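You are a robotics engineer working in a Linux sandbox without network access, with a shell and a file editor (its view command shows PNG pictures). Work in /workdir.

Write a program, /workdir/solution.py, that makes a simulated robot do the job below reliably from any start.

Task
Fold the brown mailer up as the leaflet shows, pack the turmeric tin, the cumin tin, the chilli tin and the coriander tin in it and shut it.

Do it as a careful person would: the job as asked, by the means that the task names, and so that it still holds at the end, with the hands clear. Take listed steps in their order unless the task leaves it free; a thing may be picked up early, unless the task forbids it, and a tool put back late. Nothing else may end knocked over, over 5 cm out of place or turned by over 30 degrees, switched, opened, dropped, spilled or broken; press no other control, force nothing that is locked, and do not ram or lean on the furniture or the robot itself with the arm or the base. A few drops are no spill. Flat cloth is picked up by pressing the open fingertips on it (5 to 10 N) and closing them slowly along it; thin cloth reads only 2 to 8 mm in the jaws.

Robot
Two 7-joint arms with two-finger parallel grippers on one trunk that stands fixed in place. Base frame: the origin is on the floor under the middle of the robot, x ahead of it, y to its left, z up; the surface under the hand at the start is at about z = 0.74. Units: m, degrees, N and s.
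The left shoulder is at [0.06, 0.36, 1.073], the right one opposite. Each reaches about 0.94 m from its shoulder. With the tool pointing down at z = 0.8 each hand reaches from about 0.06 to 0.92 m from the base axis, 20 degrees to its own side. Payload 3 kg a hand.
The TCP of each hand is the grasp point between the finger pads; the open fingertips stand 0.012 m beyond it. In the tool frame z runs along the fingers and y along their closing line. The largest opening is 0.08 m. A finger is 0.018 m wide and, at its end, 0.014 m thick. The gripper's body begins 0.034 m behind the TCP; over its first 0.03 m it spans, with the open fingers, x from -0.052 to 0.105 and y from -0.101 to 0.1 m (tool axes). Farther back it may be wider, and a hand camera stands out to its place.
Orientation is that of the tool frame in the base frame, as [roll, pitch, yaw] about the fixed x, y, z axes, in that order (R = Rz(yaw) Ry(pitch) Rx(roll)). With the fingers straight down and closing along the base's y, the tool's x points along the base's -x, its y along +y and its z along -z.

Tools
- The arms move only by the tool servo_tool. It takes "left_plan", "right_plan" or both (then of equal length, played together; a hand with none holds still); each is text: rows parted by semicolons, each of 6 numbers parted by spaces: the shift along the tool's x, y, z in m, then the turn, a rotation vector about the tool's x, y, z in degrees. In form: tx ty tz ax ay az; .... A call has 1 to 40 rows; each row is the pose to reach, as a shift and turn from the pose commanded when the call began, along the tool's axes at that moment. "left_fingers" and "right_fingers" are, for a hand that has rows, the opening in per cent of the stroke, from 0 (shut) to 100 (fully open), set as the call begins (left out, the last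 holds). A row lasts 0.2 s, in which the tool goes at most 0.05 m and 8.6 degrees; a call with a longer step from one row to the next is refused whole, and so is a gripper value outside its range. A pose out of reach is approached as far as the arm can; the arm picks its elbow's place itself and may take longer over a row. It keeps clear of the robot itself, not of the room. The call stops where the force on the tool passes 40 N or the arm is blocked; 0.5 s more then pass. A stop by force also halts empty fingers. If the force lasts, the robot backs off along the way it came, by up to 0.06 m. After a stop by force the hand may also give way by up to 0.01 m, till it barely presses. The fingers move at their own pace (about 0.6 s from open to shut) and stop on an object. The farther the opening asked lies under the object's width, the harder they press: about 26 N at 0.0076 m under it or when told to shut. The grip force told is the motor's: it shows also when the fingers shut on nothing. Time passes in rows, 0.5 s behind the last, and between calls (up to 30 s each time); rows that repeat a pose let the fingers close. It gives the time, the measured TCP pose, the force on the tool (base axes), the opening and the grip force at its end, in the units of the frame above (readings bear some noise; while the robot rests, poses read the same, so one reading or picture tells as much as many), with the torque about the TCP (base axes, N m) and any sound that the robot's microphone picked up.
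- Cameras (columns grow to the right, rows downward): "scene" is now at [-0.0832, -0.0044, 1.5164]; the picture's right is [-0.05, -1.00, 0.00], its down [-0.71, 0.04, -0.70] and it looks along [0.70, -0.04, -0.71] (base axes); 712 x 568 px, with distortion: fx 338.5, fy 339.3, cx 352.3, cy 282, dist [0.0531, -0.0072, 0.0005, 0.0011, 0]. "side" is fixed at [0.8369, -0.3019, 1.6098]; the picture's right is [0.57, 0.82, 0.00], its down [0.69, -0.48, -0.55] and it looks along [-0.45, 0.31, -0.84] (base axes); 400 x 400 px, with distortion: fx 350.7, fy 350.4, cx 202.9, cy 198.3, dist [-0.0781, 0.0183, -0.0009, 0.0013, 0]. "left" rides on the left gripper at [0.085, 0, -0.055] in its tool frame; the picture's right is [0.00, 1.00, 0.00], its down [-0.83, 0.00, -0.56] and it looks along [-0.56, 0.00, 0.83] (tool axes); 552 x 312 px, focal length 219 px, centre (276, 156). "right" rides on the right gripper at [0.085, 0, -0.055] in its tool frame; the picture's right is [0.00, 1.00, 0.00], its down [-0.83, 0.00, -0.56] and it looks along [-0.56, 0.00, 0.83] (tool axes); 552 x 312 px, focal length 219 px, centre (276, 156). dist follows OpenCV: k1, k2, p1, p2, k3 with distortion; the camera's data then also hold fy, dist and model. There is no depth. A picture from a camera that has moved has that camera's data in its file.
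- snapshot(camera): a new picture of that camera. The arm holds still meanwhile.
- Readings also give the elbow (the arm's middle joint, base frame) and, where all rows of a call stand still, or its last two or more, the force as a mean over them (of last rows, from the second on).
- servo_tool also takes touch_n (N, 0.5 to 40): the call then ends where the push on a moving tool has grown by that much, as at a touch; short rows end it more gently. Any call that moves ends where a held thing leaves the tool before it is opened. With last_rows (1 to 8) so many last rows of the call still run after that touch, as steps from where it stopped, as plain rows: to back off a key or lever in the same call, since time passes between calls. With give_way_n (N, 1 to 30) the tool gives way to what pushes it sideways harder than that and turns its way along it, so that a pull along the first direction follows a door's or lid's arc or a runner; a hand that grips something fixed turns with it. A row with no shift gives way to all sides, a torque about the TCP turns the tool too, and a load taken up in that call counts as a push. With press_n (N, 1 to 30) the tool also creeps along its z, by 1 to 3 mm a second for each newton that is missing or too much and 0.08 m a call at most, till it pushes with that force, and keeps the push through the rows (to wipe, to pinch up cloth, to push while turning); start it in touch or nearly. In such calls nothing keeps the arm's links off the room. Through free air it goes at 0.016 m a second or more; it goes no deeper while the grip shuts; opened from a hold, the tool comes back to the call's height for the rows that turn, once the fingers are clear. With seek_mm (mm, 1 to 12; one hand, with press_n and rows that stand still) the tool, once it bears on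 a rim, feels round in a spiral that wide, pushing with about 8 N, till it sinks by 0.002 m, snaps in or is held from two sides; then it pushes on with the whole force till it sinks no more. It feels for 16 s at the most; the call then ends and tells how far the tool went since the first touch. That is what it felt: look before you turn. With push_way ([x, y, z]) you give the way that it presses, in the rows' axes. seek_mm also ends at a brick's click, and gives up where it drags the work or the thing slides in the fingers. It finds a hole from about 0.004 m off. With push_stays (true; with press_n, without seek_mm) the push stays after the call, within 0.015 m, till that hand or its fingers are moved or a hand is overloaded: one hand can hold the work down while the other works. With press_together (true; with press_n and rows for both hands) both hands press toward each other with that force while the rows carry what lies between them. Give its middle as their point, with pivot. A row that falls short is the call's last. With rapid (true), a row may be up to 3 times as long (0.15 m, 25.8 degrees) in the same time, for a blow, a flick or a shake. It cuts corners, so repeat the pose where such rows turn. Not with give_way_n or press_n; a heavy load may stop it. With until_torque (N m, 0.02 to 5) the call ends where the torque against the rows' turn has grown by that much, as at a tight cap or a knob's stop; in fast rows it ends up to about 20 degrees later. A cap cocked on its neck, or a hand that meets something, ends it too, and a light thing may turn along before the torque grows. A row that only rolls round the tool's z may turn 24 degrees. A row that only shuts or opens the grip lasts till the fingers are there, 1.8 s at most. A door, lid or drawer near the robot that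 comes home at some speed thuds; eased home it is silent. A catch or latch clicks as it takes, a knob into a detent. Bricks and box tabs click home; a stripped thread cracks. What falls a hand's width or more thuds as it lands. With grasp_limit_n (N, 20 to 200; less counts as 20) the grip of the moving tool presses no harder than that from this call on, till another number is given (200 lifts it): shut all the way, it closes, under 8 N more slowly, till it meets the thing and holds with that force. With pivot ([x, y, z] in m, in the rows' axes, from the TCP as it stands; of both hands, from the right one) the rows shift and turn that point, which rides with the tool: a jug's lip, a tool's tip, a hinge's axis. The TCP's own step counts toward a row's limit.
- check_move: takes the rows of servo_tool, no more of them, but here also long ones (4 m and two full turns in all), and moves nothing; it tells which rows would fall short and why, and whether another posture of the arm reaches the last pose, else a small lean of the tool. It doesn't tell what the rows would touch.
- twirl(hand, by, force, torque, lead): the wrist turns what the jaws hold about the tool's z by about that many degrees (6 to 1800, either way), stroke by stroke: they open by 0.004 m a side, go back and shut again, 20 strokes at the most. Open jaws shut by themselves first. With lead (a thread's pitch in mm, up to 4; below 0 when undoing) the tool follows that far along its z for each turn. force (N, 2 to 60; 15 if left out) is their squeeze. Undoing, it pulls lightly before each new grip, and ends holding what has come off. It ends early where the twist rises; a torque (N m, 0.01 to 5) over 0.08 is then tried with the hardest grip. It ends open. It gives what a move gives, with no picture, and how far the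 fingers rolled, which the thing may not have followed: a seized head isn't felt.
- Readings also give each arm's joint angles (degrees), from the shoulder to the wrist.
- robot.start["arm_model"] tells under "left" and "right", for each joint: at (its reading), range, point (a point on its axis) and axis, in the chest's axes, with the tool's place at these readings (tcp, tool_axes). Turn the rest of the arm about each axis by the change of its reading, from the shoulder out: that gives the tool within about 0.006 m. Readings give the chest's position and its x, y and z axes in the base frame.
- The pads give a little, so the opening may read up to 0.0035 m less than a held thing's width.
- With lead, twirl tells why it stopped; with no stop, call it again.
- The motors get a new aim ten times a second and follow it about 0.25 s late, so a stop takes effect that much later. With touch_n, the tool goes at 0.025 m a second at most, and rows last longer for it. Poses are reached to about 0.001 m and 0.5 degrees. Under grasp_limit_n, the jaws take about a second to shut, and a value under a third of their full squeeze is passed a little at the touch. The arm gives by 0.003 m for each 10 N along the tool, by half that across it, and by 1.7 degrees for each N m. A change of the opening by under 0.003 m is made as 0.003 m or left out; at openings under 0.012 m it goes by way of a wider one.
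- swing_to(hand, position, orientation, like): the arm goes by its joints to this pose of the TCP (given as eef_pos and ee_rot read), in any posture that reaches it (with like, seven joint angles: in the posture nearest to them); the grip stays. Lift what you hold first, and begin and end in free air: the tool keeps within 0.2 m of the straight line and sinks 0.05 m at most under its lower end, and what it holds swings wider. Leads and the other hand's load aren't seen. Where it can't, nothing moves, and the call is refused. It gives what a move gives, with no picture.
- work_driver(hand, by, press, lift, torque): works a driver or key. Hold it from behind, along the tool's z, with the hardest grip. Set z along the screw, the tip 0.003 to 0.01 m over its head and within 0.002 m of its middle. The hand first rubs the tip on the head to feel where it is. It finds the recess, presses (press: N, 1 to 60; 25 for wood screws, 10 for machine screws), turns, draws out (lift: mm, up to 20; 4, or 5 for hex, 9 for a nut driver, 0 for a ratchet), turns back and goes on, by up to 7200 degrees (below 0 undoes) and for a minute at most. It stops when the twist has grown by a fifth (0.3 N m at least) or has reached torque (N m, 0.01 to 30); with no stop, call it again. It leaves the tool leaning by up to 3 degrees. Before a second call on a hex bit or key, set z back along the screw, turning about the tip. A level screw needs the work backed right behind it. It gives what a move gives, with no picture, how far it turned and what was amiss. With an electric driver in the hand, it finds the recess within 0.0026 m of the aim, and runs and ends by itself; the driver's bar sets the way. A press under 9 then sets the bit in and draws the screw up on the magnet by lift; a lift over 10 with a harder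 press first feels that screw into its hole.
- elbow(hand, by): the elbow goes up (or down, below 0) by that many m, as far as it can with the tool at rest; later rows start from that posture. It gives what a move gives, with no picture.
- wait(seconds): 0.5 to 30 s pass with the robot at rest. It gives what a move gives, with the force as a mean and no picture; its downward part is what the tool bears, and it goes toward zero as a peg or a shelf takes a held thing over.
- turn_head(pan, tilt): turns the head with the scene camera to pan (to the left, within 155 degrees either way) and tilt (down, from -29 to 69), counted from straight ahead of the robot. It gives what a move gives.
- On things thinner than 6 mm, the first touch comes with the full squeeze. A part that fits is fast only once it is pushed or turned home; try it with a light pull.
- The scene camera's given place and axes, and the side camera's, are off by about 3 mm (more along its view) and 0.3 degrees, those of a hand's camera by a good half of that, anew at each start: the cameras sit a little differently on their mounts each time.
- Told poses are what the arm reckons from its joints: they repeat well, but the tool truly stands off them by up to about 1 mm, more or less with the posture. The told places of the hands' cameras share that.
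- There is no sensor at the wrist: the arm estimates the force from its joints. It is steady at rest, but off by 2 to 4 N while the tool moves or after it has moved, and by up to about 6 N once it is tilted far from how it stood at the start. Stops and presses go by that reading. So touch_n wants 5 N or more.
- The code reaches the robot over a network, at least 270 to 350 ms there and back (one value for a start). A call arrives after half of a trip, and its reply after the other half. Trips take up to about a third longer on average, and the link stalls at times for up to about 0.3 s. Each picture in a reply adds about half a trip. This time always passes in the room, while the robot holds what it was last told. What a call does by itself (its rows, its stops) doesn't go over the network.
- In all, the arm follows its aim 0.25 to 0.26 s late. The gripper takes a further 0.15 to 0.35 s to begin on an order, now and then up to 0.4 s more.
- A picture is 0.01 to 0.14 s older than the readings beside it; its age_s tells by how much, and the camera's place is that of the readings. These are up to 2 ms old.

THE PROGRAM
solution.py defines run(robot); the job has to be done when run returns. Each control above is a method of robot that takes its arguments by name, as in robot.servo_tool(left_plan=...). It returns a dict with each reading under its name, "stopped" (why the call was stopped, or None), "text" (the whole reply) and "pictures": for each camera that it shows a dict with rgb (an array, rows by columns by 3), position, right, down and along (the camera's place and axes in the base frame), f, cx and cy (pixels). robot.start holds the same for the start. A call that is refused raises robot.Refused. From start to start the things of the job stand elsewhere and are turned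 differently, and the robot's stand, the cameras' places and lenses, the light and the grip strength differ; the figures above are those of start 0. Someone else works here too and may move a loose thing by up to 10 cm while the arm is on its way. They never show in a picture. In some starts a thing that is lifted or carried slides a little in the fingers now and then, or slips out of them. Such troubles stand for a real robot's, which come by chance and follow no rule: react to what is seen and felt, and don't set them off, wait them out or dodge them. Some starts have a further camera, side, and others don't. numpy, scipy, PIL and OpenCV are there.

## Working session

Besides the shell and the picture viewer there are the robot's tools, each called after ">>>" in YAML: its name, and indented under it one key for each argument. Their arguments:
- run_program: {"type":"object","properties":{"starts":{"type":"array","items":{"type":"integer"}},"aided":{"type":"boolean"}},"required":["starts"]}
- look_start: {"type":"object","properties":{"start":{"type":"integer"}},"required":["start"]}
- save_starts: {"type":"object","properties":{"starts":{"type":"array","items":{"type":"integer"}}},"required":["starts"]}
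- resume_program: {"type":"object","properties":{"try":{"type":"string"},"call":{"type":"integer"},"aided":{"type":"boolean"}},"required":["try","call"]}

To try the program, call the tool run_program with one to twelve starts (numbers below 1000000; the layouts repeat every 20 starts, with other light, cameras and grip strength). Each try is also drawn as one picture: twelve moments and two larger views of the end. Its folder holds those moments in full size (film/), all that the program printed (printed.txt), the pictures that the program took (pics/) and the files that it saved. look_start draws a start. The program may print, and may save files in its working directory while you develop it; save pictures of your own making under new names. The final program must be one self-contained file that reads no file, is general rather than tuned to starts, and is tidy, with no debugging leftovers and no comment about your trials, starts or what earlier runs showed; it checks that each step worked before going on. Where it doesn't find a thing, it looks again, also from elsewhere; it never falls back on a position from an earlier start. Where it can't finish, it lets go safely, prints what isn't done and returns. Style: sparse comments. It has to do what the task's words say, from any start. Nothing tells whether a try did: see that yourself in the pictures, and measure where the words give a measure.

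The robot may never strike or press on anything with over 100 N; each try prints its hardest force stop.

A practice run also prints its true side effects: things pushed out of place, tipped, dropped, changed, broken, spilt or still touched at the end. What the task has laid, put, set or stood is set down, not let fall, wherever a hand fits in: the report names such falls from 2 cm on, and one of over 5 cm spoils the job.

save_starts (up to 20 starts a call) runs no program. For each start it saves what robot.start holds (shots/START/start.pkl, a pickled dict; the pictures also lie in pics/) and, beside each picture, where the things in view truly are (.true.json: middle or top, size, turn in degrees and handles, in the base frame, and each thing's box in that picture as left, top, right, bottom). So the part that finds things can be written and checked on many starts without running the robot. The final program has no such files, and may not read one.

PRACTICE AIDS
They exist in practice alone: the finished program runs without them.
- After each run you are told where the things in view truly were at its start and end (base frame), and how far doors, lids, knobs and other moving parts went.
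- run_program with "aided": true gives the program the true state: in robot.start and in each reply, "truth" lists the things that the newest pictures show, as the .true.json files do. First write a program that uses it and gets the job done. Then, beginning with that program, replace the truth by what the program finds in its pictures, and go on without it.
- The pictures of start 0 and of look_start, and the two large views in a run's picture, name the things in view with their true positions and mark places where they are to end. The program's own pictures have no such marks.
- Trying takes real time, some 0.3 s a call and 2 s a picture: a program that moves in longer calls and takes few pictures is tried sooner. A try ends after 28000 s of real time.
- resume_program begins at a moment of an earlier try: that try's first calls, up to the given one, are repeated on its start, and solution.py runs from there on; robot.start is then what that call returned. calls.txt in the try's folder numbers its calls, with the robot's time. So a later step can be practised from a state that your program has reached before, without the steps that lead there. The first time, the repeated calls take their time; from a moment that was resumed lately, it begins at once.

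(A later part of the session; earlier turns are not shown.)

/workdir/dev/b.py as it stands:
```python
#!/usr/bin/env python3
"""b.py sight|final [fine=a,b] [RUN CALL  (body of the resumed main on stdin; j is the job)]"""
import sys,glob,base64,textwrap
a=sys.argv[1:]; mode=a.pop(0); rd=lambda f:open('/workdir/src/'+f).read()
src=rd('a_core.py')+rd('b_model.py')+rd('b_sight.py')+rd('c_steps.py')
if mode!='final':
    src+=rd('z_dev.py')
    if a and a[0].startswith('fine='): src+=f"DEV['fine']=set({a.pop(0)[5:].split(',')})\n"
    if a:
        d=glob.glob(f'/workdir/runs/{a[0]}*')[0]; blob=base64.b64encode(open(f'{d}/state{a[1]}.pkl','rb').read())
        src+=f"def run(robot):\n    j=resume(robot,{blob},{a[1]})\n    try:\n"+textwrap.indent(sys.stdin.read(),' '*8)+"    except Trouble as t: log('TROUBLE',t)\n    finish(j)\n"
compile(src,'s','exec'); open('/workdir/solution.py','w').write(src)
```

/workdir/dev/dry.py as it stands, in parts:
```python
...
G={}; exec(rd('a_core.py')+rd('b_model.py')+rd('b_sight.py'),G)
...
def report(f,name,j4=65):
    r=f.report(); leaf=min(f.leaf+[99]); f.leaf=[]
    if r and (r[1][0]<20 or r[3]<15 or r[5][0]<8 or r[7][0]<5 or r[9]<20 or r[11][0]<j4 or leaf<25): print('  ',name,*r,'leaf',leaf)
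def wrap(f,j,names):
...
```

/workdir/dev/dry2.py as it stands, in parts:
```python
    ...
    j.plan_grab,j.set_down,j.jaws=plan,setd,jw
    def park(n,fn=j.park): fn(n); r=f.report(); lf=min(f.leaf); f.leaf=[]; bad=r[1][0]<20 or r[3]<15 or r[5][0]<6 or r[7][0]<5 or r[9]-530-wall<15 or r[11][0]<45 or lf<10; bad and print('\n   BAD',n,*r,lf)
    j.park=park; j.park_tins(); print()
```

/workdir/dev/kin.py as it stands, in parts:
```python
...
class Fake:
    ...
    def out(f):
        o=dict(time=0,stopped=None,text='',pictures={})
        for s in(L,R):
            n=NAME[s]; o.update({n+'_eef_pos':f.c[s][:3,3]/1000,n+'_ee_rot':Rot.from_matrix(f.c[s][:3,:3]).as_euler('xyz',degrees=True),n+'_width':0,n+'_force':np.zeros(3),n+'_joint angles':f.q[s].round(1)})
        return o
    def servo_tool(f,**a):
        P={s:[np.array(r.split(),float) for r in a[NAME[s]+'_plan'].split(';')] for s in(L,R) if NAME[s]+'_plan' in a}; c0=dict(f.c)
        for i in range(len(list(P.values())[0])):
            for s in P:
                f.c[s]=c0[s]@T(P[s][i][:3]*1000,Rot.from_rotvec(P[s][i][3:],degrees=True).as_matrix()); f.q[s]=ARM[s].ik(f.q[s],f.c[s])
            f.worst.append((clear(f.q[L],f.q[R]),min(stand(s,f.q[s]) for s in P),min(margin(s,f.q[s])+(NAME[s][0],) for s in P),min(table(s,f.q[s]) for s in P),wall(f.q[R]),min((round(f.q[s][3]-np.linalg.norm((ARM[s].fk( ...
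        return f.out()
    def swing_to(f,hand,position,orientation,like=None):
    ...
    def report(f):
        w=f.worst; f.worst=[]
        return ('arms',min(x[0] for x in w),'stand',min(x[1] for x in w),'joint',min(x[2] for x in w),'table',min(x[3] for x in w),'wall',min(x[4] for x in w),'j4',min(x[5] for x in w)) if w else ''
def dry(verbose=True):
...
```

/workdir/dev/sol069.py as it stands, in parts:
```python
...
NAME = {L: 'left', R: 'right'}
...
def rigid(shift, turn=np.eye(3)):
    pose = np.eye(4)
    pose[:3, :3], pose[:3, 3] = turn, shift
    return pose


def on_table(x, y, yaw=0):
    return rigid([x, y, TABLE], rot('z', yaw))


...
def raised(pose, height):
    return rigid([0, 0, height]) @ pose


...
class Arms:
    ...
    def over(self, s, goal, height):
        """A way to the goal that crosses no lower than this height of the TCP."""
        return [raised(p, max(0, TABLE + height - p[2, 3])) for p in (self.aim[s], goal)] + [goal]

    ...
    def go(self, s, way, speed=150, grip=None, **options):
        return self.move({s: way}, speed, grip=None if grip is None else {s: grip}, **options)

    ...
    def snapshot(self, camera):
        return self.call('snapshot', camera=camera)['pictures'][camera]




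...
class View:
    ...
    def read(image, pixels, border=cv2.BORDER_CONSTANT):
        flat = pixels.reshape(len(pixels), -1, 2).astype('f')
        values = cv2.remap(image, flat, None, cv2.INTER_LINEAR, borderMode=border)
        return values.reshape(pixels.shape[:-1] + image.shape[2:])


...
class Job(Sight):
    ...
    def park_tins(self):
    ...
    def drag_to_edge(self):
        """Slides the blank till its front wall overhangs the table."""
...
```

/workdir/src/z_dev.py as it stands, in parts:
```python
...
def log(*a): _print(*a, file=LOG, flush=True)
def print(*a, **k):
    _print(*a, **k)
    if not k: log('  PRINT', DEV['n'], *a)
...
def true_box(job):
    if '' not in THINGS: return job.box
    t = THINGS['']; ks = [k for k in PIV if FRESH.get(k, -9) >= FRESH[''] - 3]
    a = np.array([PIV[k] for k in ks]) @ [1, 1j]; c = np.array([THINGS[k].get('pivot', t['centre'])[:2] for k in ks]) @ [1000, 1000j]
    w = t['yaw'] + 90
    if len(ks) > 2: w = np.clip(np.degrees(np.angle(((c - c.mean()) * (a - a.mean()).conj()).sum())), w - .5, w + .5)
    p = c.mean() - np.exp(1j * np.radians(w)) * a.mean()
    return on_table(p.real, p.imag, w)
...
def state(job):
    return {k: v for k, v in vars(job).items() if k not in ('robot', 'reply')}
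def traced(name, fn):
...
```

View /workdir/pics/a.png

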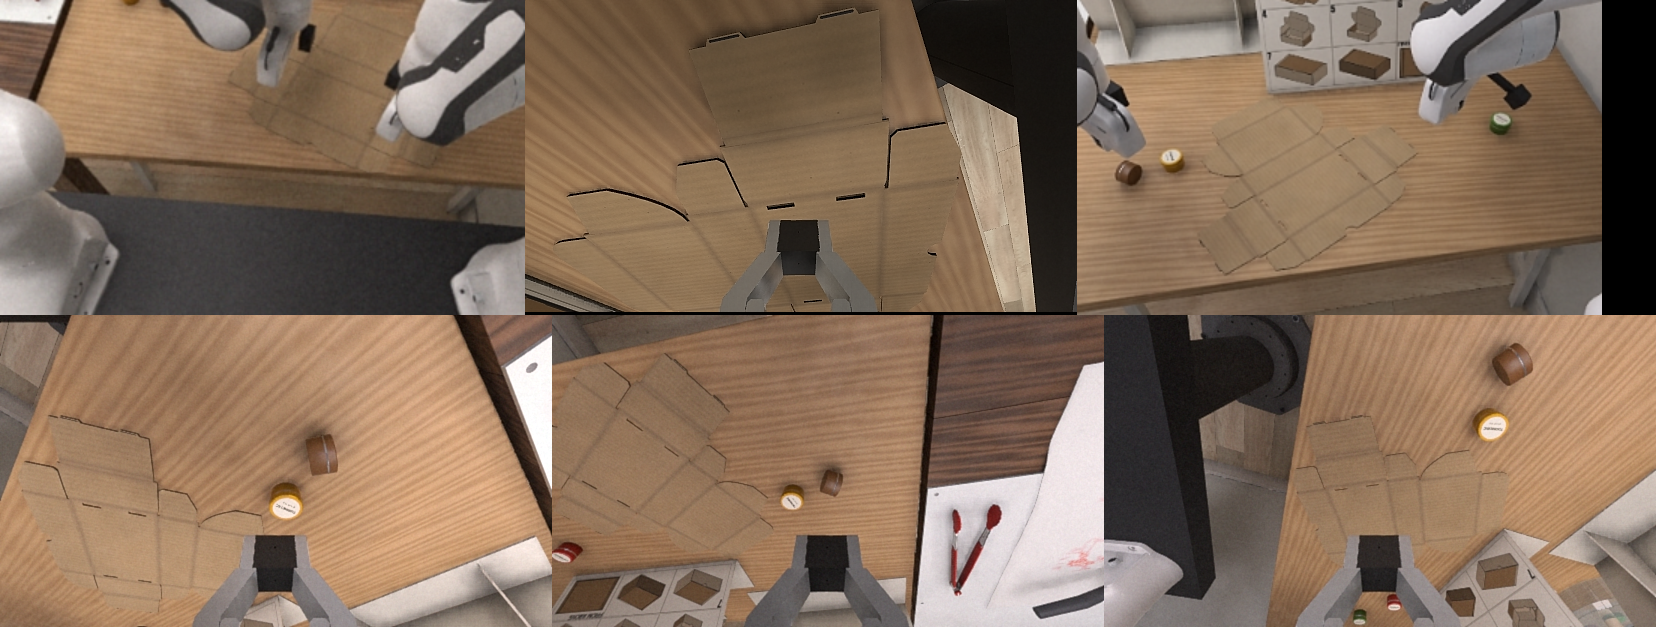

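```bash
cd /workdir && sed -i "s/if k not in ('robot', 'reply')}/if k not in ('robot', 'reply') and not callable(v)}/" src/z_dev.py solution.py
```

```text
(no output)
```

>>> resume_program:
  try: "069_start6"
  call: 75
  aided: true

```text
start 6: the program ran to its end; ended at 165 s after 12 calls; force stops 1, the hardest at 50 N; side effects: kit right side is still touched; picture: runs/071_start6/film.png
truly, at the start (base frame, m): brown mailer middle [0.38, -0.076, 0.741], turned -113.0 degrees; turmeric tin middle [0.514, 0.264, 0.753], turned -75.0 degrees; brown mailer inside top [0.384, -0.078, 0.743], turned -113.0 degrees; cumin tin middle [0.578, 0.197, 0.753], turned -108.0 degrees; chilli tin middle [0.354, -0.324, 0.753], turned -56.0 degrees; coriander tin middle [0.632, -0.281, 0.753], turned -102.0 degrees; brown mailer right lid wing middle [0.491, -0.233, 0.741], turned to 0.0 degrees (shut 90.0, open 0.0); brown mailer right back ear middle [0.411, -0.212, 0.741], turned to 0.0 degrees (shut 90.0, open 0.0); brown mailer lid middle [0.53, -0.138, 0.741], turned to -0.0 degrees (shut 90.0, open 0.0); brown mailer right wall top middle [0.322, -0.217, 0.741], turned to 0.0 degrees (shut 90.0, open 0.0); brown mailer right outer wall middle [0.334, -0.188, 0.741], turned to -0.0 degrees (shut 90.0, open 0.0); brown mailer right inner wall middle [0.311, -0.245, 0.741], turned to 0.0 degrees (shut 90.0, open 0.0); brown mailer back wall middle [0.456, -0.108, 0.741], turned to -0.0 degrees (shut 90.0, open 0.0); brown mailer tuck flap middle [0.6, -0.168, 0.741], turned to -0.0 degrees (shut 90.0, open 0.0); brown mailer left inner wall middle [0.45, 0.092, 0.741], turned to 0.0 degrees (shut 90.0, open 0.0); brown mailer left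 wall top middle [0.439, 0.064, 0.741], turned to 0.0 degrees (shut 90.0, open 0.0)
truly, at the end (base frame, m): brown mailer middle [0.373, -0.06, 0.741], turned -111.0 degrees; turmeric tin middle [0.614, 0.37, 0.753], turned -60.0 degrees; brown mailer inside top [0.377, -0.061, 0.743], turned -111.0 degrees; cumin tin middle [0.615, 0.289, 0.753], turned -93.0 degrees; chilli tin middle [0.614, -0.362, 0.753], turned -71.0 degrees; coriander tin middle [0.632, -0.281, 0.753], turned -102.0 degrees; brown mailer right outer wall middle [0.33, -0.173, 0.741], turned to -0.0 degrees (shut 90.0, open 0.0); brown mailer left outer wall middle [0.416, 0.053, 0.741], turned to -0.0 degrees (shut 90.0, open 0.0); brown mailer right wall top middle [0.319, -0.202, 0.742], turned to 0.3 degrees (shut 90.0, open 0.0); brown mailer left wall top middle [0.427, 0.082, 0.742], turned to 0.1 degrees (shut 90.0, open 0.0); brown mailer right inner wall middle [0.308, -0.23, 0.742], turned to 0.0 degrees (shut 90.0, open 0.0); brown mailer left inner wall middle [0.438, 0.11, 0.742], turned to -0.0 degrees (shut 90.0, open 0.0); brown mailer left back ear middle [0.489, 0.018, 0.742], turned to 0.0 degrees (shut 90.0, open 0.0); brown mailer right back ear middle [0.408, -0.194, 0.742], turned to 0.0 degrees (shut 90.0, open 0.0); brown mailer right front ear middle [0.258, -0.137, 0.742], turned to 0.0 degrees (shut 90.0, open 0.0); brown mailer left front ear middle [0.339, 0.075, 0.742], turned to 0.0 degrees (shut 90.0, open 0.0)
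truly, parts that move: brown mailer right lid wing turns from 90 (shut) to 0 (open) degrees: 0 at the start, 0 to 0 on the way, 0 at the end; brown mailer right back ear turns from 90 (shut) to 0 (open) degrees: 0 at the start, 0 to 0 on the way, 0 at the end; brown mailer lid turns from 90 (shut) to 0 (open) degrees: -0 at the start, -0 to -0 on the way, -0 at the end; brown mailer right wall top turns from 90 (shut) to 0 (open) degrees: 0 at the start, 0 to 0.3 on the way, 0.3 at the end; brown mailer right outer wall turns from 90 (shut) to 0 (open) degrees: -0 at the start, -0 to -0 on the way, -0 at the end; brown mailer right inner wall turns from 90 (shut) to 0 (open) degrees: 0 at the start, 0 to 0 on the way, 0 at the end; brown mailer back wall turns from 90 (shut) to 0 (open) degrees: -0 at the start, -0 to -0 on the way, -0 at the end; brown mailer tuck flap turns from 90 (shut) to 0 (open) degrees: -0 at the start, -0 to -0 on the way, -0 at the end
```

```bash
cd /workdir && cat $(ls -d runs/*/ | tail -1)/log.txt | sed 's/np.float64//g' | cut -c1-200
```

```text
200 [([-0.4, -0.2, 0.9], (60.0)), ([-1.0, -1.6, 0.2], (60.7))]
80 [([-0.3, 0.0, 0.3], (8.9)), ([-0.6, -1.6, 1.4], (9.2))]
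10 [([-0.1, -0.4, 1.4], (4.5)), ([-0.7, -0.5, 1.3], (4.4))]
3 [([-0.7, 0.4, 6.3], (2.2)), ([-1.6, -1.3, 6.6], (2.4))]
0 [([0.6, -2.1, 5.4], (2.2)), ([-1.6, -5.4, 7.6], (2.7))] [30.3, 17.6, -2.9, 165.1, -18.1, -2.8, -13.5] [0.378, -0.068, 0.742]
   [84] drag_to_edge+24 l F[-1  0  0] w0.0 r F[-2  1  2] w1.6   stopped in row 2 (right hand): the force on the tool passed its limit at 50 N (the readings are from after the  
75 drag_to_edge t163  off[-12.3  12.1   1.9] 
TROUBLE stopped in row 2 (right hand): the force on the tool passed its limit at 50 N (the readings are from after the stop); the commanded pose is now the measured one
END [373.  -60.  -20.8] front=0 back=-0 lid=-0 tuck=-0 lfe=0 lbe=0 low=-0 lwt=0 liw=-0 llw=0 rfe=0 rbe=0 row=-0 rwt=0 riw=0 rlw=0 {'tur': [73, 488, 13], 'cum': [102, 412, 13], 'chi': [332, -197, 13], 
```

```bash
cd /workdir/dev && python3 - <<'E'
s=open('kin.py').read()
s=s.replace("NAME[s][0]) for s in P)))\n        return f.out()","NAME[s][0]) for s in P),min((round(abs(f.q[s][5])),NAME[s][0]) for s in P)))\n        return f.out()")
s=s.replace("'j4',min(x[5] for x in w))","'j4',min(x[5] for x in w),'j6',min(x[6] for x in w))")
open('kin.py','w').write(s)
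s=open('dry.py').read().replace("or leaf<25)","or leaf<12 or r[13][0]<14)"); open('dry.py','w').write(s)
s=open('dry2.py').read().replace("or lf<10;","or lf<5 or r[13][0]<14;")
s=s.replace("j.park_tins(); print()","""j.park_tins()
    mv=j.move
    def move(ways,speed=150,*a,**k):
        p=[j.aim[s][:2,3]@[1,1j] for s in(1,-1)]; r=mv(ways,speed,*a,**k)
        if speed==35:
            q=[a+.74*(j.aim[s][:2,3]@[1,1j]-a) for a,s in zip(p,(1,-1))]; w=np.angle((q[0]-q[1])/(p[0]-p[1])); c=np.mean(q)+np.exp(1j*w)*(j.box[:2,3]@[1,1j]-np.mean(p))
            j.box=on_table(c.real,c.imag,G['heading'](j.box)+np.degrees(w))
        return r
    j.move=move; j.drag_to_edge(); report(f,'drag'); print()""")
open('dry2.py','w').write(s)
E
python3 dry.py 234 310 388; python3 dry2.py | grep -a "BAD\|drag" | sed 's/\[.*|//' | cut -c1-200
```

```text
234
   rest(1,) arms (32, 'body', 'cam') stand 9 joint (14, 4, 'r') table (9, 'box') wall 60 j4 (138, 'l') j6 (14, 'r') leaf 89
   take_front(-1,) arms (208, 'bulge', 'l6top') stand 78 joint (11, 4, 'r') table (77, 'body') wall 80 j4 (144, 'r') j6 (12, 'r') leaf 99
   carry(384,) arms (213, 'bulge', 'l6top') stand 89 joint (15, 4, 'r') table (84, 'body') wall 112 j4 (152, 'r') j6 (10, 'r') leaf 99
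   bend_back() arms (31, 'body', 'body') stand 119 joint (15, 4, 'r') table (24, 'body') wall 92 j4 (123, 'r') j6 (10, 'r') leaf 92
   carry(np.int64(342),) arms (181, 'body', 'body') stand 96 joint (14, 4, 'r') table (83, 'body') wall 112 j4 (159, 'r') j6 (9, 'r') leaf 99
   let_go() arms (157, 'box', 'box') stand 89 joint (6, 4, 'r') table (41, 'body') wall 101 j4 (136, 'l') j6 (7, 'r') leaf 99
   push_back() arms (78, 'l6top', 'body') stand 153 joint (7, 4, 'r') table (71, 'box') wall 70 j4 (96, 'r') j6 (19, 'r') leaf 14
   take_front(1,) arms (256, 'l6top', 'bulge') stand 82 joint (5, 4, 'l') table (75, 'cam') wall 78 j4 (142, 'l') j6 (1, 'l') leaf 99
   carry(467,) arms (243, 'l6top', 'bulge') stand 100 joint (14, 4, 'l') table (76, 'cam') wall 78 j4 (147, 'l') j6 (0, 'l') leaf 99
   fold_back_ear(-1,) arms (53, 'box', 'body') stand 184 joint (22, 4, 'r') table (7, 'cam') wall 48 j4 (124, 'r') j6 (0, 'r') leaf 16
   let_go() arms (233, 'l6', 'bulge') stand 173 joint (18, 4, 'l') table (76, 'cam') wall 80 j4 (148, 'l') j6 (3, 'l') leaf 99
   rest(1,) arms (235, 'l6', 'bulge') stand 185 joint (17, 4, 'l') table (135, 'cam') wall 80 j4 (143, 'l') j6 (9, 'l') leaf 99
   take_front(-1,) arms (238, 'body', 'box') stand 165 joint (17, 4, 'r') table (75, 'cam') wall 80 j4 (144, 'r') j6 (0, 'r') leaf 99
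   carry(467,) arms (244, 'body', 'box') stand 184 joint (27, 4, 'r') table (76, 'cam') wall 112 j4 (147, 'r') j6 (7, 'r') leaf 99
   fold_back_ear(1,) arms (53, 'body', 'box') stand 184 joint (16, 6, 'l') table (7, 'cam') wall 112 j4 (127, 'l') j6 (1, 'l') leaf 17
   rest(1,) arms (223, 'body', 'bulge') stand 286 joint (19, 4, 'l') table (131, 'cam') wall 112 j4 (142, 'l') j6 (8, 'l') leaf 99
   fold_front_ear(1,) arms (24, 'body', 'box') stand 166 joint (16, 4, 'l') table (59, 'body') wall 112 j4 (142, 'l') j6 (1, 'l') leaf 99
   let_go() arms (235, 'body', 'box') stand 173 joint (19, 4, 'r') table (76, 'cam') wall 112 j4 (148, 'r') j6 (3, 'r') leaf 99
   rest(-1,) arms (243, 'body', 'box') stand 185 joint (18, 4, 'r') table (135, 'cam') wall 80 j4 (144, 'r') j6 (10, 'r') leaf 99
   fold_front_ear(-1,) arms (24, 'box', 'body') stand 166 joint (18, 4, 'r') table (59, 'body') wall 80 j4 (142, 'r') j6 (4, 'r') leaf 99
   take_front(-1,) arms (233, 'bulge', 'bulge') stand 175 joint (20, 4, 'r') table (75, 'cam') wall 80 j4 (144, 'r') j6 (7, 'r') leaf 99
   carry(467,) arms (235, 'bulge', 'bulge') stand 184 joint (28, 4, 'r') table (76, 'cam') wall 112 j4 (146, 'r') j6 (7, 'r') leaf 99
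   roll_side(1,) arms (26, 'body', 'box') stand 182 joint (17, 4, 'l') table (10, 'cam') wall 112 j4 (134, 'r') j6 (3, 'l') leaf 99
   let_go() arms (28, 'body', 'box') stand 173 joint (19, 4, 'r') table (76, 'cam') wall 112 j4 (147, 'r') j6 (3, 'r') leaf 99
   rest(-1,) arms (46, 'body', 'body') stand 185 joint (18, 4, 'r') table (135, 'cam') wall 81 j4 (144, 'r') j6 (10, 'r') leaf 99
   shut_lid(1,) arms (28, 'box', 'box') stand 188 joint (28, 4, 'l') table (92, 'body') wall 112 j4 (101, 'l') j6 (6, 'l') leaf 99
310
   rest(1,) arms (32, 'body', 'cam') stand 44 joint (20, 4, 'r') table (9, 'box') wall 60 j4 (128, 'l') j6 (5, 'r') leaf 99
   carry(np.int64(390),) arms (189, 'body', 'knob') stand 124 joint (16, 4, 'r') table (83, 'body') wall 112 j4 (150, 'r') j6 (10, 'r') leaf 99
   let_go() arms (157, 'box', 'box') stand 114 joint (8, 4, 'r') table (41, 'body') wall 107 j4 (122, 'l') j6 (8, 'r') leaf 99
   take_front(1,) arms (219, 'l6', 'bulge') stand 107 joint (14, 4, 'l') table (75, 'cam') wall 79 j4 (142, 'l') j6 (2, 'l') leaf 99
   carry(500,) arms (221, 'l6top', 'bulge') stand 131 joint (26, 4, 'l') table (76, 'cam') wall 79 j4 (139, 'l') j6 (7, 'l') leaf 99
   fold_back_ear(-1,) arms (53, 'box', 'body') stand 213 joint (27, 4, 'r') table (7, 'cam') wall 50 j4 (118, 'r') j6 (0, 'r') leaf 55
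   let_go() arms (230, 'box', 'body') stand 201 joint (25, 4, 'l') table (76, 'cam') wall 80 j4 (140, 'l') j6 (12, 'l') leaf 99
   take_front(-1,) arms (232, 'body', 'box') stand 188 joint (21, 4, 'r') table (75, 'cam') wall 80 j4 (142, 'r') j6 (2, 'r') leaf 99
   carry(500,) arms (234, 'body', 'bulge') stand 213 joint (32, 4, 'r') table (76, 'cam') wall 112 j4 (142, 'r') j6 (9, 'r') leaf 99
   fold_back_ear(1,) arms (53, 'body', 'box') stand 213 joint (21, 6, 'l') table (7, 'cam') wall 112 j4 (120, 'l') j6 (0, 'l') leaf 55
   rest(1,) arms (227, 'body', 'bulge') stand 313 joint (24, 4, 'l') table (131, 'cam') wall 112 j4 (142, 'l') j6 (10, 'l') leaf 99
   fold_front_ear(1,) arms (24, 'body', 'box') stand 193 joint (22, 4, 'l') table (59, 'body') wall 112 j4 (137, 'l') j6 (5, 'l') leaf 99
   let_go() arms (226, 'bulge', 'bulge') stand 201 joint (23, 4, 'r') table (76, 'cam') wall 112 j4 (143, 'r') j6 (6, 'r') leaf 99
   rest(-1,) arms (233, 'body', 'box') stand 208 joint (22, 4, 'r') table (135, 'cam') wall 80 j4 (144, 'r') j6 (12, 'r') leaf 99
   take_front(1,) arms (232, 'box', 'body') stand 188 joint (24, 4, 'l') table (75, 'cam') wall 80 j4 (138, 'l') j6 (12, 'l') leaf 99
   fold_front_ear(-1,) arms (24, 'box', 'body') stand 193 joint (23, 4, 'r') table (59, 'body') wall 80 j4 (137, 'r') j6 (7, 'r') leaf 99
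   take_front(-1,) arms (229, 'body', 'bulge') stand 198 joint (24, 4, 'r') table (75, 'cam') wall 80 j4 (142, 'r') j6 (9, 'r') leaf 99
   carry(500,) arms (230, 'body', 'bulge') stand 213 joint (32, 4, 'r') table (76, 'cam') wall 112 j4 (142, 'r') j6 (10, 'r') leaf 99
   roll_side(1,) arms (26, 'body', 'box') stand 212 joint (24, 4, 'l') table (10, 'cam') wall 112 j4 (128, 'r') j6 (7, 'l') leaf 99
   let_go() arms (28, 'body', 'box') stand 201 joint (23, 4, 'r') table (76, 'cam') wall 112 j4 (143, 'r') j6 (6, 'r') leaf 99
   rest(-1,) arms (46, 'body', 'body') stand 208 joint (22, 4, 'r') table (135, 'cam') wall 81 j4 (144, 'r') j6 (12, 'r') leaf 99
   shut_lid(1,) arms (28, 'box', 'box') stand 217 joint (31, 4, 'l') table (92, 'body') wall 112 j4 (94, 'l') j6 (8, 'l') leaf 99
388
   rest(1,) arms (32, 'body', 'cam') stand 116 joint (23, 6, 'r') table (9, 'box') wall 60 j4 (114, 'l') j6 (2, 'r') leaf 99
   carry(np.int64(465),) arms (196, 'body', 'knob') stand 183 joint (23, 4, 'r') table (84, 'body') wall 112 j4 (145, 'r') j6 (13, 'r') leaf 99
   let_go() arms (157, 'box', 'box') stand 172 joint (13, 4, 'r') table (41, 'body') wall 112 j4 (113, 'l') j6 (10, 'r') leaf 99
   push_back() arms (78, 'l6top', 'body') stand 198 joint (17, 4, 'r') table (71, 'box') wall 69 j4 (62, 'r') j6 (21, 'r') leaf 42
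   fold_back_ear(-1,) arms (53, 'box', 'body') stand 213 joint (27, 4, 'r') table (7, 'cam') wall 50 j4 (118, 'r') j6 (0, 'r') leaf 99
   take_front(-1,) arms (231, 'bulge', 'bulge') stand 188 joint (21, 4, 'r') table (75, 'cam') wall 80 j4 (142, 'r') j6 (2, 'r') leaf 99
   carry(500,) arms (231, 'bulge', 'bulge') stand 213 joint (32, 4, 'r') table (76, 'cam') wall 112 j4 (142, 'r') j6 (9, 'r') leaf 99
   fold_back_ear(1,) arms (53, 'body', 'box') stand 213 joint (21, 6, 'l') table (7, 'cam') wall 112 j4 (121, 'l') j6 (2, 'l') leaf 99
   rest(1,) arms (227, 'body', 'bulge') stand 313 joint (23, 4, 'l') table (131, 'cam') wall 112 j4 (143, 'l') j6 (8, 'l') leaf 99
   fold_front_ear(1,) arms (24, 'body', 'box') stand 193 joint (21, 4, 'l') table (59, 'body') wall 112 j4 (138, 'l') j6 (5, 'l') leaf 99
   let_go() arms (230, 'body', 'box') stand 201 joint (23, 4, 'r') table (76, 'cam') wall 112 j4 (143, 'r') j6 (6, 'r') leaf 99
   rest(-1,) arms (233, 'body', 'box') stand 208 joint (22, 4, 'r') table (135, 'cam') wall 80 j4 (144, 'r') j6 (12, 'r') leaf 99
   fold_front_ear(-1,) arms (24, 'box', 'body') stand 193 joint (23, 4, 'r') table (59, 'body') wall 80 j4 (137, 'r') j6 (7, 'r') leaf 99
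   take_front(-1,) arms (227, 'bulge', 'bulge') stand 198 joint (24, 4, 'r') table (75, 'cam') wall 80 j4 (142, 'r') j6 (9, 'r') leaf 99
   carry(500,) arms (230, 'body', 'bulge') stand 213 joint (32, 4, 'r') table (76, 'cam') wall 112 j4 (142, 'r') j6 (10, 'r') leaf 99
   roll_side(1,) arms (26, 'body', 'box') stand 212 joint (23, 4, 'l') table (10, 'cam') wall 112 j4 (128, 'r') j6 (7, 'l') leaf 99
   let_go() arms (28, 'body', 'box') stand 201 joint (23, 4, 'r') table (76, 'cam') wall 112 j4 (143, 'r') j6 (6, 'r') leaf 99
   rest(-1,) arms (46, 'body', 'body') stand 208 joint (22, 4, 'r') table (135, 'cam') wall 81 j4 (144, 'r') j6 (12, 'r') leaf 99
   shut_lid(1,) arms (28, 'box', 'box') stand 217 joint (31, 4, 'l') table (92, 'body') wall 112 j4 (94, 'l') j6 (8, 'l') leaf 99
   BAD chilli arms (290, 'body', 'bulge') stand 269 joint (23, 4, 'r') table (56, 'cam') wall 79 j4 (120, 'r') j6 (4, 'r') 69
   BAD coriander arms (372, 'body', 'bulge') stand 269 joint (23, 4, 'r') table (56, 'cam') wall 58 j4 (120, 'r') j6 (3, 'r') 91
   drag arms (135, 'box', 'box') stand 130 joint (16, 4, 'l') table (45, 'body') wall 80 j4 (141, 'r') j6 (9, 'r') leaf 99
   BAD coriander arms (371, 'body', 'bulge') stand 269 joint (23, 4, 'r') table (56, 'cam') wall 63 j4 (103, 'r') j6 (4, 'r') 23
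   BAD chilli arms (369, 'body', 'bulge') stand 257 joint (27, 4, 'r') table (60, 'body') wall 58 j4 (111, 'r') j6 (12, 'r') 60
   drag arms (135, 'box', 'box') stand 134 joint (12, 4, 'r') table (45, 'body') wall 79 j4 (122, 'l') j6 (1, 'r') leaf 99
   BAD coriander arms (364, 'body', 'bulge') stand 269 joint (23, 4, 'r') table (56, 'cam') wall 79 j4 (118, 'r') j6 (3, 'r') 58
   BAD chilli arms (369, 'body', 'bulge') stand 200 joint (16, 4, 'r') table (60, 'body') wall 58 j4 (111, 'r') j6 (6, 'r') 67
   drag arms (113, 'l6', 'bulge') stand 129 joint (16, 4, 'l') table (45, 'body') wall 79 j4 (138, 'r') j6 (9, 'r') leaf 99
   BAD chilli arms (376, 'body', 'bulge') stand 269 joint (23, 4, 'r') table (56, 'cam') wall 68 j4 (122, 'r') j6 (4, 'r') 95
   drag arms (135, 'box', 'box') stand 126 joint (15, 4, 'l') table (45, 'body') wall 79 j4 (142, 'l') j6 (8, 'r') leaf 99
   BAD coriander arms (278, 'body', 'bulge') stand 269 joint (23, 4, 'r') table (56, 'cam') wall 79 j4 (121, 'r') j6 (4, 'r') 69
   BAD turmeric arms (367, 'bulge', 'bulge') stand 269 joint (24, 4, 'l') table (56, 'cam') wall 80 j4 (118, 'l') j6 (12, 'l') 77
   BAD chilli arms (367, 'bulge', 'bulge') stand 269 joint (23, 4, 'r') table (56, 'cam') wall 58 j4 (122, 'r') j6 (2, 'r') 101
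   drag arms (138, 'box', 'box') stand 123 joint (14, 4, 'l') table (45, 'body') wall 80 j4 (141, 'l') j6 (10, 'r') leaf 99
   BAD coriander arms (354, 'body', 'bulge') stand 269 joint (23, 4, 'r') table (56, 'cam') wall 79 j4 (105, 'r') j6 (4, 'r') 56
   BAD chilli arms (370, 'body', 'bulge') stand 261 joint (28, 4, 'r') table (60, 'body') wall 58 j4 (97, 'r') j6 (13, 'r') 65
   drag arms (114, 'l6', 'bulge') stand 179 joint (25, 4, 'l') table (45, 'body') wall 78 j4 (123, 'r') j6 (13, 'r') leaf 99
   BAD cumin arms (319, 'body', 'body') stand 258 joint (25, 4, 'l') table (56, 'cam') wall 79 j4 (125, 'l') j6 (13, 'l') 69
   BAD chilli arms (364, 'body', 'bulge') stand 141 joint (6, 4, 'r') table (60, 'body') wall 68 j4 (118, 'r') j6 (10, 'r') 59
   drag arms (118, 'box', 'box') stand 88 joint (4, 4, 'r') table (45, 'body') wall 78 j4 (128, 'l') j6 (0, 'r') leaf 99
   BAD coriander arms (313, 'body', 'bulge') stand 269 joint (23, 4, 'r') table (56, 'cam') wall 79 j4 (108, 'r') j6 (4, 'r') 69
   BAD turmeric arms (368, 'bulge', 'bulge') stand 269 joint (24, 4, 'l') table (56, 'cam') wall 79 j4 (105, 'l') j6 (12, 'l') 72
   BAD chilli arms (329, 'body', 'bulge') stand 269 joint (23, 4, 'r') table (56, 'cam') wall 58 j4 (109, 'r') j6 (4, 'r') 110
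   drag arms (135, 'box', 'box') stand 172 joint (23, 4, 'l') table (45, 'body') wall 79 j4 (130, 'r') j6 (12, 'r') leaf 99
   BAD coriander arms (365, 'body', 'bulge') stand 253 joint (22, 4, 'r') table (56, 'cam') wall 65 j4 (124, 'r') j6 (2, 'r') 59
   drag arms (119, 'l6', 'bulge') stand 79 joint (5, 4, 'l') table (45, 'body') wall 80 j4 (142, 'l') j6 (3, 'r') leaf 99
   BAD coriander arms (364, 'body', 'bulge') stand 145 joint (7, 4, 'r') table (60, 'body') wall 68 j4 (119, 'r') j6 (11, 'r') 63
   drag arms (135, 'box', 'box') stand 89 joint (6, 4, 'l') table (45, 'body') wall 78 j4 (141, 'l') j6 (2, 'r') leaf 99
   BAD chilli arms (364, 'body', 'bulge') stand 269 joint (23, 4, 'r') table (56, 'cam') wall 79 j4 (120, 'r') j6 (4, 'r') 51
   BAD turmeric arms (345, 'body', 'body') stand 269 joint (24, 4, 'l') table (56, 'cam') wall 80 j4 (117, 'l') j6 (12, 'l') 89
   BAD coriander arms (368, 'body', 'bulge') stand 205 joint (17, 4, 'r') table (60, 'body') wall 58 j4 (114, 'r') j6 (6, 'r') 62
   drag arms (123, 'box', 'box') stand 131 joint (15, 4, 'l') table (45, 'body') wall 79 j4 (124, 'l') j6 (5, 'r') leaf 99
   BAD coriander arms (361, 'body', 'bulge') stand 278 joint (24, 4, 'r') table (56, 'cam') wall 79 j4 (81, 'r') j6 (5, 'r') 19
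   BAD chilli arms (331, 'body', 'bulge') stand 269 joint (23, 4, 'r') table (56, 'cam') wall 48 j4 (110, 'r') j6 (4, 'r') 114
   drag arms (83, 'l6', 'bulge') stand 166 joint (23, 4, 'l') table (45, 'body') wall 83 j4 (126, 'r') j6 (12, 'r') leaf 99
   BAD cumin arms (334, 'bulge', 'box') stand 254 joint (22, 2, 'l') table (37, 'cam') wall 79 j4 (59, 'l') j6 (0, 'l') 6
   BAD coriander arms (374, 'body', 'bulge') stand 269 joint (23, 4, 'r') table (56, 'cam') wall 11 j4 (111, 'r') j6 (4, 'r') 46
   drag arms (92, 'l6', 'bulge') stand 176 joint (24, 4, 'l') table (45, 'body') wall 79 j4 (124, 'r') j6 (12, 'r') leaf 99
   BAD turmeric arms (266, 'body', 'body') stand 269 joint (24, 4, 'l') table (56, 'cam') wall 79 j4 (115, 'l') j6 (12, 'l') 95
   BAD chilli arms (368, 'bulge', 'bulge') stand 268 joint (29, 4, 'r') table (60, 'body') wall 68 j4 (112, 'r') j6 (13, 'r') 68
   drag arms (117, 'box', 'box') stand 131 joint (8, 4, 'r') table (45, 'body') wall 78 j4 (115, 'l') j6 (0, 'r') leaf 99
   BAD chilli arms (372, 'body', 'bulge') stand 269 joint (23, 4, 'r') table (56, 'cam') wall 38 j4 (97, 'r') j6 (4, 'r') 120
   BAD turmeric arms (355, 'body', 'body') stand 268 joint (24, 4, 'l') table (56, 'cam') wall 78 j4 (94, 'l') j6 (12, 'l') 75
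   BAD chilli arms (227, 'body', 'bulge') stand 269 joint (23, 4, 'r') table (56, 'cam') wall 79 j4 (112, 'r') j6 (4, 'r') 46
   BAD coriander arms (300, 'body', 'bulge') stand 269 joint (23, 4, 'r') table (56, 'cam') wall 58 j4 (118, 'r') j6 (4, 'r') 69
   BAD cumin arms (367, 'bulge', 'bulge') stand 269 joint (24, 4, 'l') table (56, 'cam') wall 80 j4 (114, 'l') j6 (12, 'l') 126
   drag arms (136, 'box', 'box') stand 126 joint (16, 4, 'l') table (45, 'body') wall 80 j4 (138, 'r') j6 (8, 'r') leaf 99
   BAD coriander arms (355, 'body', 'bulge') stand 269 joint (23, 4, 'r') table (56, 'cam') wall 38 j4 (99, 'r') j6 (4, 'r') 41
   BAD cumin arms (329, 'body', 'body') stand 269 joint (24, 4, 'l') table (56, 'cam') wall 78 j4 (99, 'l') j6 (12, 'l') 244
   BAD coriander arms (355, 'body', 'bulge') stand 269 joint (23, 4, 'r') table (56, 'cam') wall 79 j4 (96, 'r') j6 (4, 'r') 46
   BAD chilli arms (372, 'body', 'bulge') stand 269 joint (23, 4, 'r') table (56, 'cam') wall 38 j4 (97, 'r') j6 (4, 'r') 69
   BAD cumin arms (368, 'bulge', 'bulge') stand 269 joint (24, 4, 'l') table (56, 'cam') wall 79 j4 (94, 'l') j6 (12, 'l') 147
   BAD coriander arms (337, 'body', 'bulge') stand 278 joint (23, 4, 'r') table (37, 'cam') wall 78 j4 (87, 'r') j6 (0, 'r') 8
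   BAD chilli arms (362, 'body', 'bulge') stand 269 joint (23, 4, 'r') table (56, 'cam') wall 38 j4 (127, 'r') j6 (4, 'r') 145
   drag arms (138, 'box', 'box') stand 121 joint (15, 4, 'l') table (45, 'body') wall 80 j4 (142, 'l') j6 (8, 'r') leaf 99
19 296 731 [-271.  159.]    drag arms (114, 'box', 'box') stand 124 joint (11, 4, 'r') table (45, 'body') wall 78 j4 (122, 'l') j6 (1, 'r') leaf 99
```

```bash
cd /workdir && python3 dev/b.py sight 069_start6 75 <<'E'
def trial(tag,z,u=0,v=122,dx=-10,dy=24,**lean):
    def at(z,t=0): return rigid([dx*t,dy*t,0])@j.at(R,u,v,z,**{'yaw':80,**lean})
    j.go(R,j.over(R,at(9),40),120,0); j.go(R,at(4),10); j.go(R,at(z),3); f=j.reply['right_force']; out=[]
    for t in (1,0):
        ok=j.go(R,at(z,t),35,soft=True); out+=[ok,j.reply['right_force']]
        if not ok: break
    log(tag,f,*out,j.reply['right_joint angles']); j.go(R,raised(j.aim[R],30)); j.box=true_box(j)
j.snapshot('scene')
trial('air',4)
trial('flat',0)
trial('lean',0,back=10,tip=(0,14))
trial('out',0,out=-8,tip=(-9,0))
trial('u35',0,u=35)
trial('u80',0,u=75,v=110)
trial('yaw40',0,yaw=40)
trial('flat',0)
E
```

```text
(no output)
```

>>> resume_program:
  try: "069_start6"
  call: 75
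  aided: true

```text
start 6: the program ran to its end; ended at 229 s after 51 calls; force stops 1, the hardest at 40 N; side effects: none; picture: runs/072_start6/film.png
truly, at the start (base frame, m): brown mailer middle [0.38, -0.076, 0.741], turned -113.0 degrees; turmeric tin middle [0.514, 0.264, 0.753], turned -75.0 degrees; brown mailer inside top [0.384, -0.078, 0.743], turned -113.0 degrees; cumin tin middle [0.578, 0.197, 0.753], turned -108.0 degrees; chilli tin middle [0.354, -0.324, 0.753], turned -56.0 degrees; coriander tin middle [0.632, -0.281, 0.753], turned -102.0 degrees; brown mailer right lid wing middle [0.491, -0.233, 0.741], turned to 0.0 degrees (shut 90.0, open 0.0); brown mailer right back ear middle [0.411, -0.212, 0.741], turned to 0.0 degrees (shut 90.0, open 0.0); brown mailer lid middle [0.53, -0.138, 0.741], turned to -0.0 degrees (shut 90.0, open 0.0); brown mailer right wall top middle [0.322, -0.217, 0.741], turned to 0.0 degrees (shut 90.0, open 0.0); brown mailer right outer wall middle [0.334, -0.188, 0.741], turned to -0.0 degrees (shut 90.0, open 0.0); brown mailer right inner wall middle [0.311, -0.245, 0.741], turned to 0.0 degrees (shut 90.0, open 0.0); brown mailer back wall middle [0.456, -0.108, 0.741], turned to -0.0 degrees (shut 90.0, open 0.0); brown mailer tuck flap middle [0.6, -0.168, 0.741], turned to -0.0 degrees (shut 90.0, open 0.0); brown mailer left inner wall middle [0.45, 0.092, 0.741], turned to 0.0 degrees (shut 90.0, open 0.0); brown mailer left wall top middle [0.439, 0.064, 0.741], turned to 0.0 degrees (shut 90.0, open 0.0)
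truly, at the end (base frame, m): brown mailer middle [0.38, -0.07, 0.742], turned -113.0 degrees; turmeric tin middle [0.614, 0.37, 0.753], turned -60.0 degrees; brown mailer inside top [0.384, -0.072, 0.743], turned -113.0 degrees; cumin tin middle [0.615, 0.289, 0.753], turned -93.0 degrees; chilli tin middle [0.614, -0.362, 0.753], turned -71.0 degrees; coriander tin middle [0.632, -0.281, 0.753], turned -102.0 degrees; brown mailer right outer wall middle [0.333, -0.182, 0.741], turned to -0.0 degrees (shut 90.0, open 0.0); brown mailer right wall top middle [0.321, -0.21, 0.742], turned to 0.2 degrees (shut 90.0, open 0.0); brown mailer right inner wall middle [0.309, -0.238, 0.742], turned to -0.0 degrees (shut 90.0, open 0.0); brown mailer right back ear middle [0.409, -0.206, 0.742], turned to 0.0 degrees (shut 90.0, open 0.0); brown mailer right front ear middle [0.262, -0.143, 0.742], turned to 0.0 degrees (shut 90.0, open 0.0); brown mailer back wall middle [0.455, -0.102, 0.742], turned to 0.0 degrees (shut 90.0, open 0.0); brown mailer front wall middle [0.305, -0.039, 0.742], turned to 0.0 degrees (shut 90.0, open 0.0); brown mailer right lid wing middle [0.489, -0.228, 0.742], turned to 0.0 degrees (shut 90.0, open 0.0); brown mailer lid middle [0.528, -0.133, 0.742], turned to -0.0 degrees (shut 90.0, open 0.0); brown mailer left outer wall middle [0.427, 0.041, 0.742], turned to 0.0 degrees (shut 90.0, open 0.0)
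truly, parts that move: brown mailer right lid wing turns from 90 (shut) to 0 (open) degrees: 0 at the start, 0 to 0 on the way, 0 at the end; brown mailer right back ear turns from 90 (shut) to 0 (open) degrees: 0 at the start, 0 to 0 on the way, 0 at the end; brown mailer lid turns from 90 (shut) to 0 (open) degrees: -0 at the start, -0 to -0 on the way, -0 at the end; brown mailer right wall top turns from 90 (shut) to 0 (open) degrees: 0 at the start, 0 to 0.2 on the way, 0.2 at the end; brown mailer right outer wall turns from 90 (shut) to 0 (open) degrees: -0 at the start, -0 to -0 on the way, -0 at the end; brown mailer right inner wall turns from 90 (shut) to 0 (open) degrees: 0 at the start, 0 to 0 on the way, -0 at the end; brown mailer back wall turns from 90 (shut) to 0 (open) degrees: -0 at the start, -0 to -0 on the way, 0 at the end; brown mailer tuck flap turns from 90 (shut) to 0 (open) degrees: -0 at the start, -0 to -0 on the way, 0 at the end
```

```bash
cd /workdir && cat $(ls -d runs/*/ | tail -1)/log.txt | sed 's/np.float64//g' | cut -c1-160
```

```text
air [0.8, -0.5, -0.1] True [0.8, -0.7, 1.0] True [-1.2, -1.7, 2.2] [30.2, 17.0, -2.5, 165.5, -16.6, -2.5, -13.0]
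   [86]  r F[-1  1  1] w3.8   stopped in row 2 (right hand): the force on the tool passed its limit at 40 N (the readings are from after the  
flat [-2.8, -0.7, 8.4] False [-1.4, 0.6, 0.7] [30.8, 17.5, -2.9, 165.2, -17.6, -2.8, -11.8]
lean [-1.1, -1.7, 6.8] True [-1.0, -4.0, 6.7] True [-2.1, 1.4, 8.1] [2.0, 18.1, 25.5, 163.6, -1.0, 6.2, -29.4]
out [-2.3, -1.8, 7.3] True [-0.8, -3.9, 10.8] True [-2.4, 3.7, 8.2] [23.8, 16.3, 2.4, 161.5, -34.8, 9.8, 3.7]
u35 [-1.4, -2.0, 7.3] True [-0.4, -4.1, 10.2] True [-1.7, 4.4, 9.1] [19.9, 19.0, 0.6, 160.8, -30.1, 0.1, -5.9]
u80 [-2.3, -1.6, 6.9] True [0.1, -3.9, 8.1] True [-4.1, 1.6, 10.4] [12.1, 21.0, 6.1, 155.1, -27.9, 4.4, -10.8]
yaw40 [-0.5, -1.6, 8.8] True [2.2, -4.2, 9.5] True [-4.6, 0.8, 9.6] [31.9, 17.8, -2.3, 165.0, -15.4, -3.1, 28.5]
flat [-0.8, -2.7, 7.7] True [-1.4, -6.9, 10.4] True [-2.0, 0.9, 9.5] [28.4, 18.2, -3.6, 163.5, -33.9, -2.3, 2.0]
END [379.8 -70.  -22.9] front=0 back=0 lid=-0 tuck=0 lfe=-0 lbe=0 low=0 lwt=0 liw=0 llw=0 rfe=0 rbe=0 row=-0 rwt=0 riw=-0 rlw=0 {'tur': [44, 496, 13], 'cum': [7
```

```bash
cd /workdir && python3 dev/b.py sight 069_start6 75 <<'E'
res={}
def trial(tag,z,u=0,v=122,dx=-18,dy=45,**lean):
    def at(z,t=0): return rigid([dx*t,dy*t,0])@j.at(R,u,v,z,**{'yaw':80,**lean})
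    j.go(R,j.over(R,at(9),25),120,0); j.go(R,at(4),10); j.go(R,at(z),3)
    res.setdefault(tag,[]).append(int(j.go(R,[at(z,1),at(z,0)],35,soft=True)))
    j.go(R,raised(j.aim[R],12)); j.box=true_box(j)
j.snapshot('scene')
for i in range(9):
    trial('flat',0,v=126+i)
    trial('lean',0,v=126+i,back=8,tip=(0,14))
    trial('out',0,v=126+i,out=-6,tip=(-9,0))
log(res)
E
```

```text
(no output)
```

>>> resume_program:
  try: "069_start6"
  call: 75
  aided: true

```text
start 6: the program ran to its end; ended at 421 s after 139 calls; force stops 0; side effects: none; picture: runs/073_start6/film.png
truly, at the start (base frame, m): brown mailer middle [0.38, -0.076, 0.741], turned -113.0 degrees; turmeric tin middle [0.514, 0.264, 0.753], turned -75.0 degrees; brown mailer inside top [0.384, -0.078, 0.743], turned -113.0 degrees; cumin tin middle [0.578, 0.197, 0.753], turned -108.0 degrees; chilli tin middle [0.354, -0.324, 0.753], turned -56.0 degrees; coriander tin middle [0.632, -0.281, 0.753], turned -102.0 degrees; brown mailer right lid wing middle [0.491, -0.233, 0.741], turned to 0.0 degrees (shut 90.0, open 0.0); brown mailer right back ear middle [0.411, -0.212, 0.741], turned to 0.0 degrees (shut 90.0, open 0.0); brown mailer lid middle [0.53, -0.138, 0.741], turned to -0.0 degrees (shut 90.0, open 0.0); brown mailer right wall top middle [0.322, -0.217, 0.741], turned to 0.0 degrees (shut 90.0, open 0.0); brown mailer right outer wall middle [0.334, -0.188, 0.741], turned to -0.0 degrees (shut 90.0, open 0.0); brown mailer right inner wall middle [0.311, -0.245, 0.741], turned to 0.0 degrees (shut 90.0, open 0.0); brown mailer back wall middle [0.456, -0.108, 0.741], turned to -0.0 degrees (shut 90.0, open 0.0); brown mailer tuck flap middle [0.6,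 -0.168, 0.741], turned to -0.0 degrees (shut 90.0, open 0.0); brown mailer left inner wall middle [0.45, 0.092, 0.741], turned to 0.0 degrees (shut 90.0, open 0.0); brown mailer left wall top middle [0.439, 0.064, 0.741], turned to 0.0 degrees (shut 90.0, open 0.0)
truly, at the end (base frame, m): brown mailer middle [0.385, -0.06, 0.742], turned -117.0 degrees; turmeric tin middle [0.614, 0.37, 0.753], turned -60.0 degrees; brown mailer inside top [0.389, -0.061, 0.743], turned -117.0 degrees; cumin tin middle [0.615, 0.289, 0.753], turned -93.0 degrees; chilli tin middle [0.614, -0.362, 0.753], turned -71.0 degrees; coriander tin middle [0.632, -0.281, 0.753], turned -102.0 degrees; brown mailer right wall top middle [0.316, -0.195, 0.742], turned to 0.3 degrees (shut 90.0, open 0.0); brown mailer right outer wall middle [0.33, -0.167, 0.742], turned to -0.0 degrees (shut 90.0, open 0.0); brown mailer right inner wall middle [0.303, -0.222, 0.742], turned to -0.0 degrees (shut 90.0, open 0.0); brown mailer right back ear middle [0.405, -0.197, 0.742], turned to 0.0 degrees (shut 90.0, open 0.0); brown mailer right front ear middle [0.262, -0.124, 0.742], turned to 0.0 degrees (shut 90.0, open 0.0); brown mailer back wall middle [0.458, -0.097, 0.742], turned to -0.0 degrees (shut 90.0, open 0.0); brown mailer front wall middle [0.313, -0.023, 0.742], turned to 0.0 degrees (shut 90.0, open 0.0); brown mailer right lid wing middle [0.484, -0.224, 0.742], turned to 0.0 degrees (shut 90.0, open 0.0); brown mailer lid middle [0.529, -0.133, 0.741], turned to 0.0 degrees (shut 90.0, open 0.0); brown mailer left inner wall middle [0.468, 0.103, 0.742], turned to 0.0 degrees (shut 90.0, open 0.0)
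truly, parts that move: brown mailer right lid wing turns from 90 (shut) to 0 (open) degrees: 0 at the start, 0 to 0 on the way, 0 at the end; brown mailer right back ear turns from 90 (shut) to 0 (open) degrees: 0 at the start, 0 to 0.1 on the way, 0 at the end; brown mailer lid turns from 90 (shut) to 0 (open) degrees: -0 at the start, -0 to -0 on the way, 0 at the end; brown mailer right wall top turns from 90 (shut) to 0 (open) degrees: 0 at the start, 0 to 0.3 on the way, 0.3 at the end; brown mailer right outer wall turns from 90 (shut) to 0 (open) degrees: -0 at the start, -0 to -0 on the way, -0 at the end; brown mailer right inner wall turns from 90 (shut) to 0 (open) degrees: 0 at the start, 0 to 0 on the way, -0 at the end; brown mailer back wall turns from 90 (shut) to 0 (open) degrees: -0 at the start, -0 to -0 on the way, -0 at the end; brown mailer tuck flap turns from 90 (shut) to 0 (open) degrees: -0 at the start, -0 to -0 on the way, -0 at the end
```

```bash
cd /workdir && cat $(ls -d runs/*/ | tail -1)/log.txt | sed 's/np.float64//g' | cut -c1-160
```

```text
{'flat': [1, 1, 1, 1, 1, 1, 1, 1, 1], 'lean': [1, 1, 1, 1, 1, 1, 1, 1, 1], 'out': [1, 1, 1, 1, 1, 1, 1, 1, 1]}
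END [385.  -59.7 -26.9] front=0 back=-0 lid=0 tuck=-0 lfe=-0 lbe=0 low=0 lwt=0 liw=0 llw=0 rfe=0 rbe=0 row=-0 rwt=0 riw=-0 rlw=0 {'tur': [10, 487, 13], 'cum': [
```

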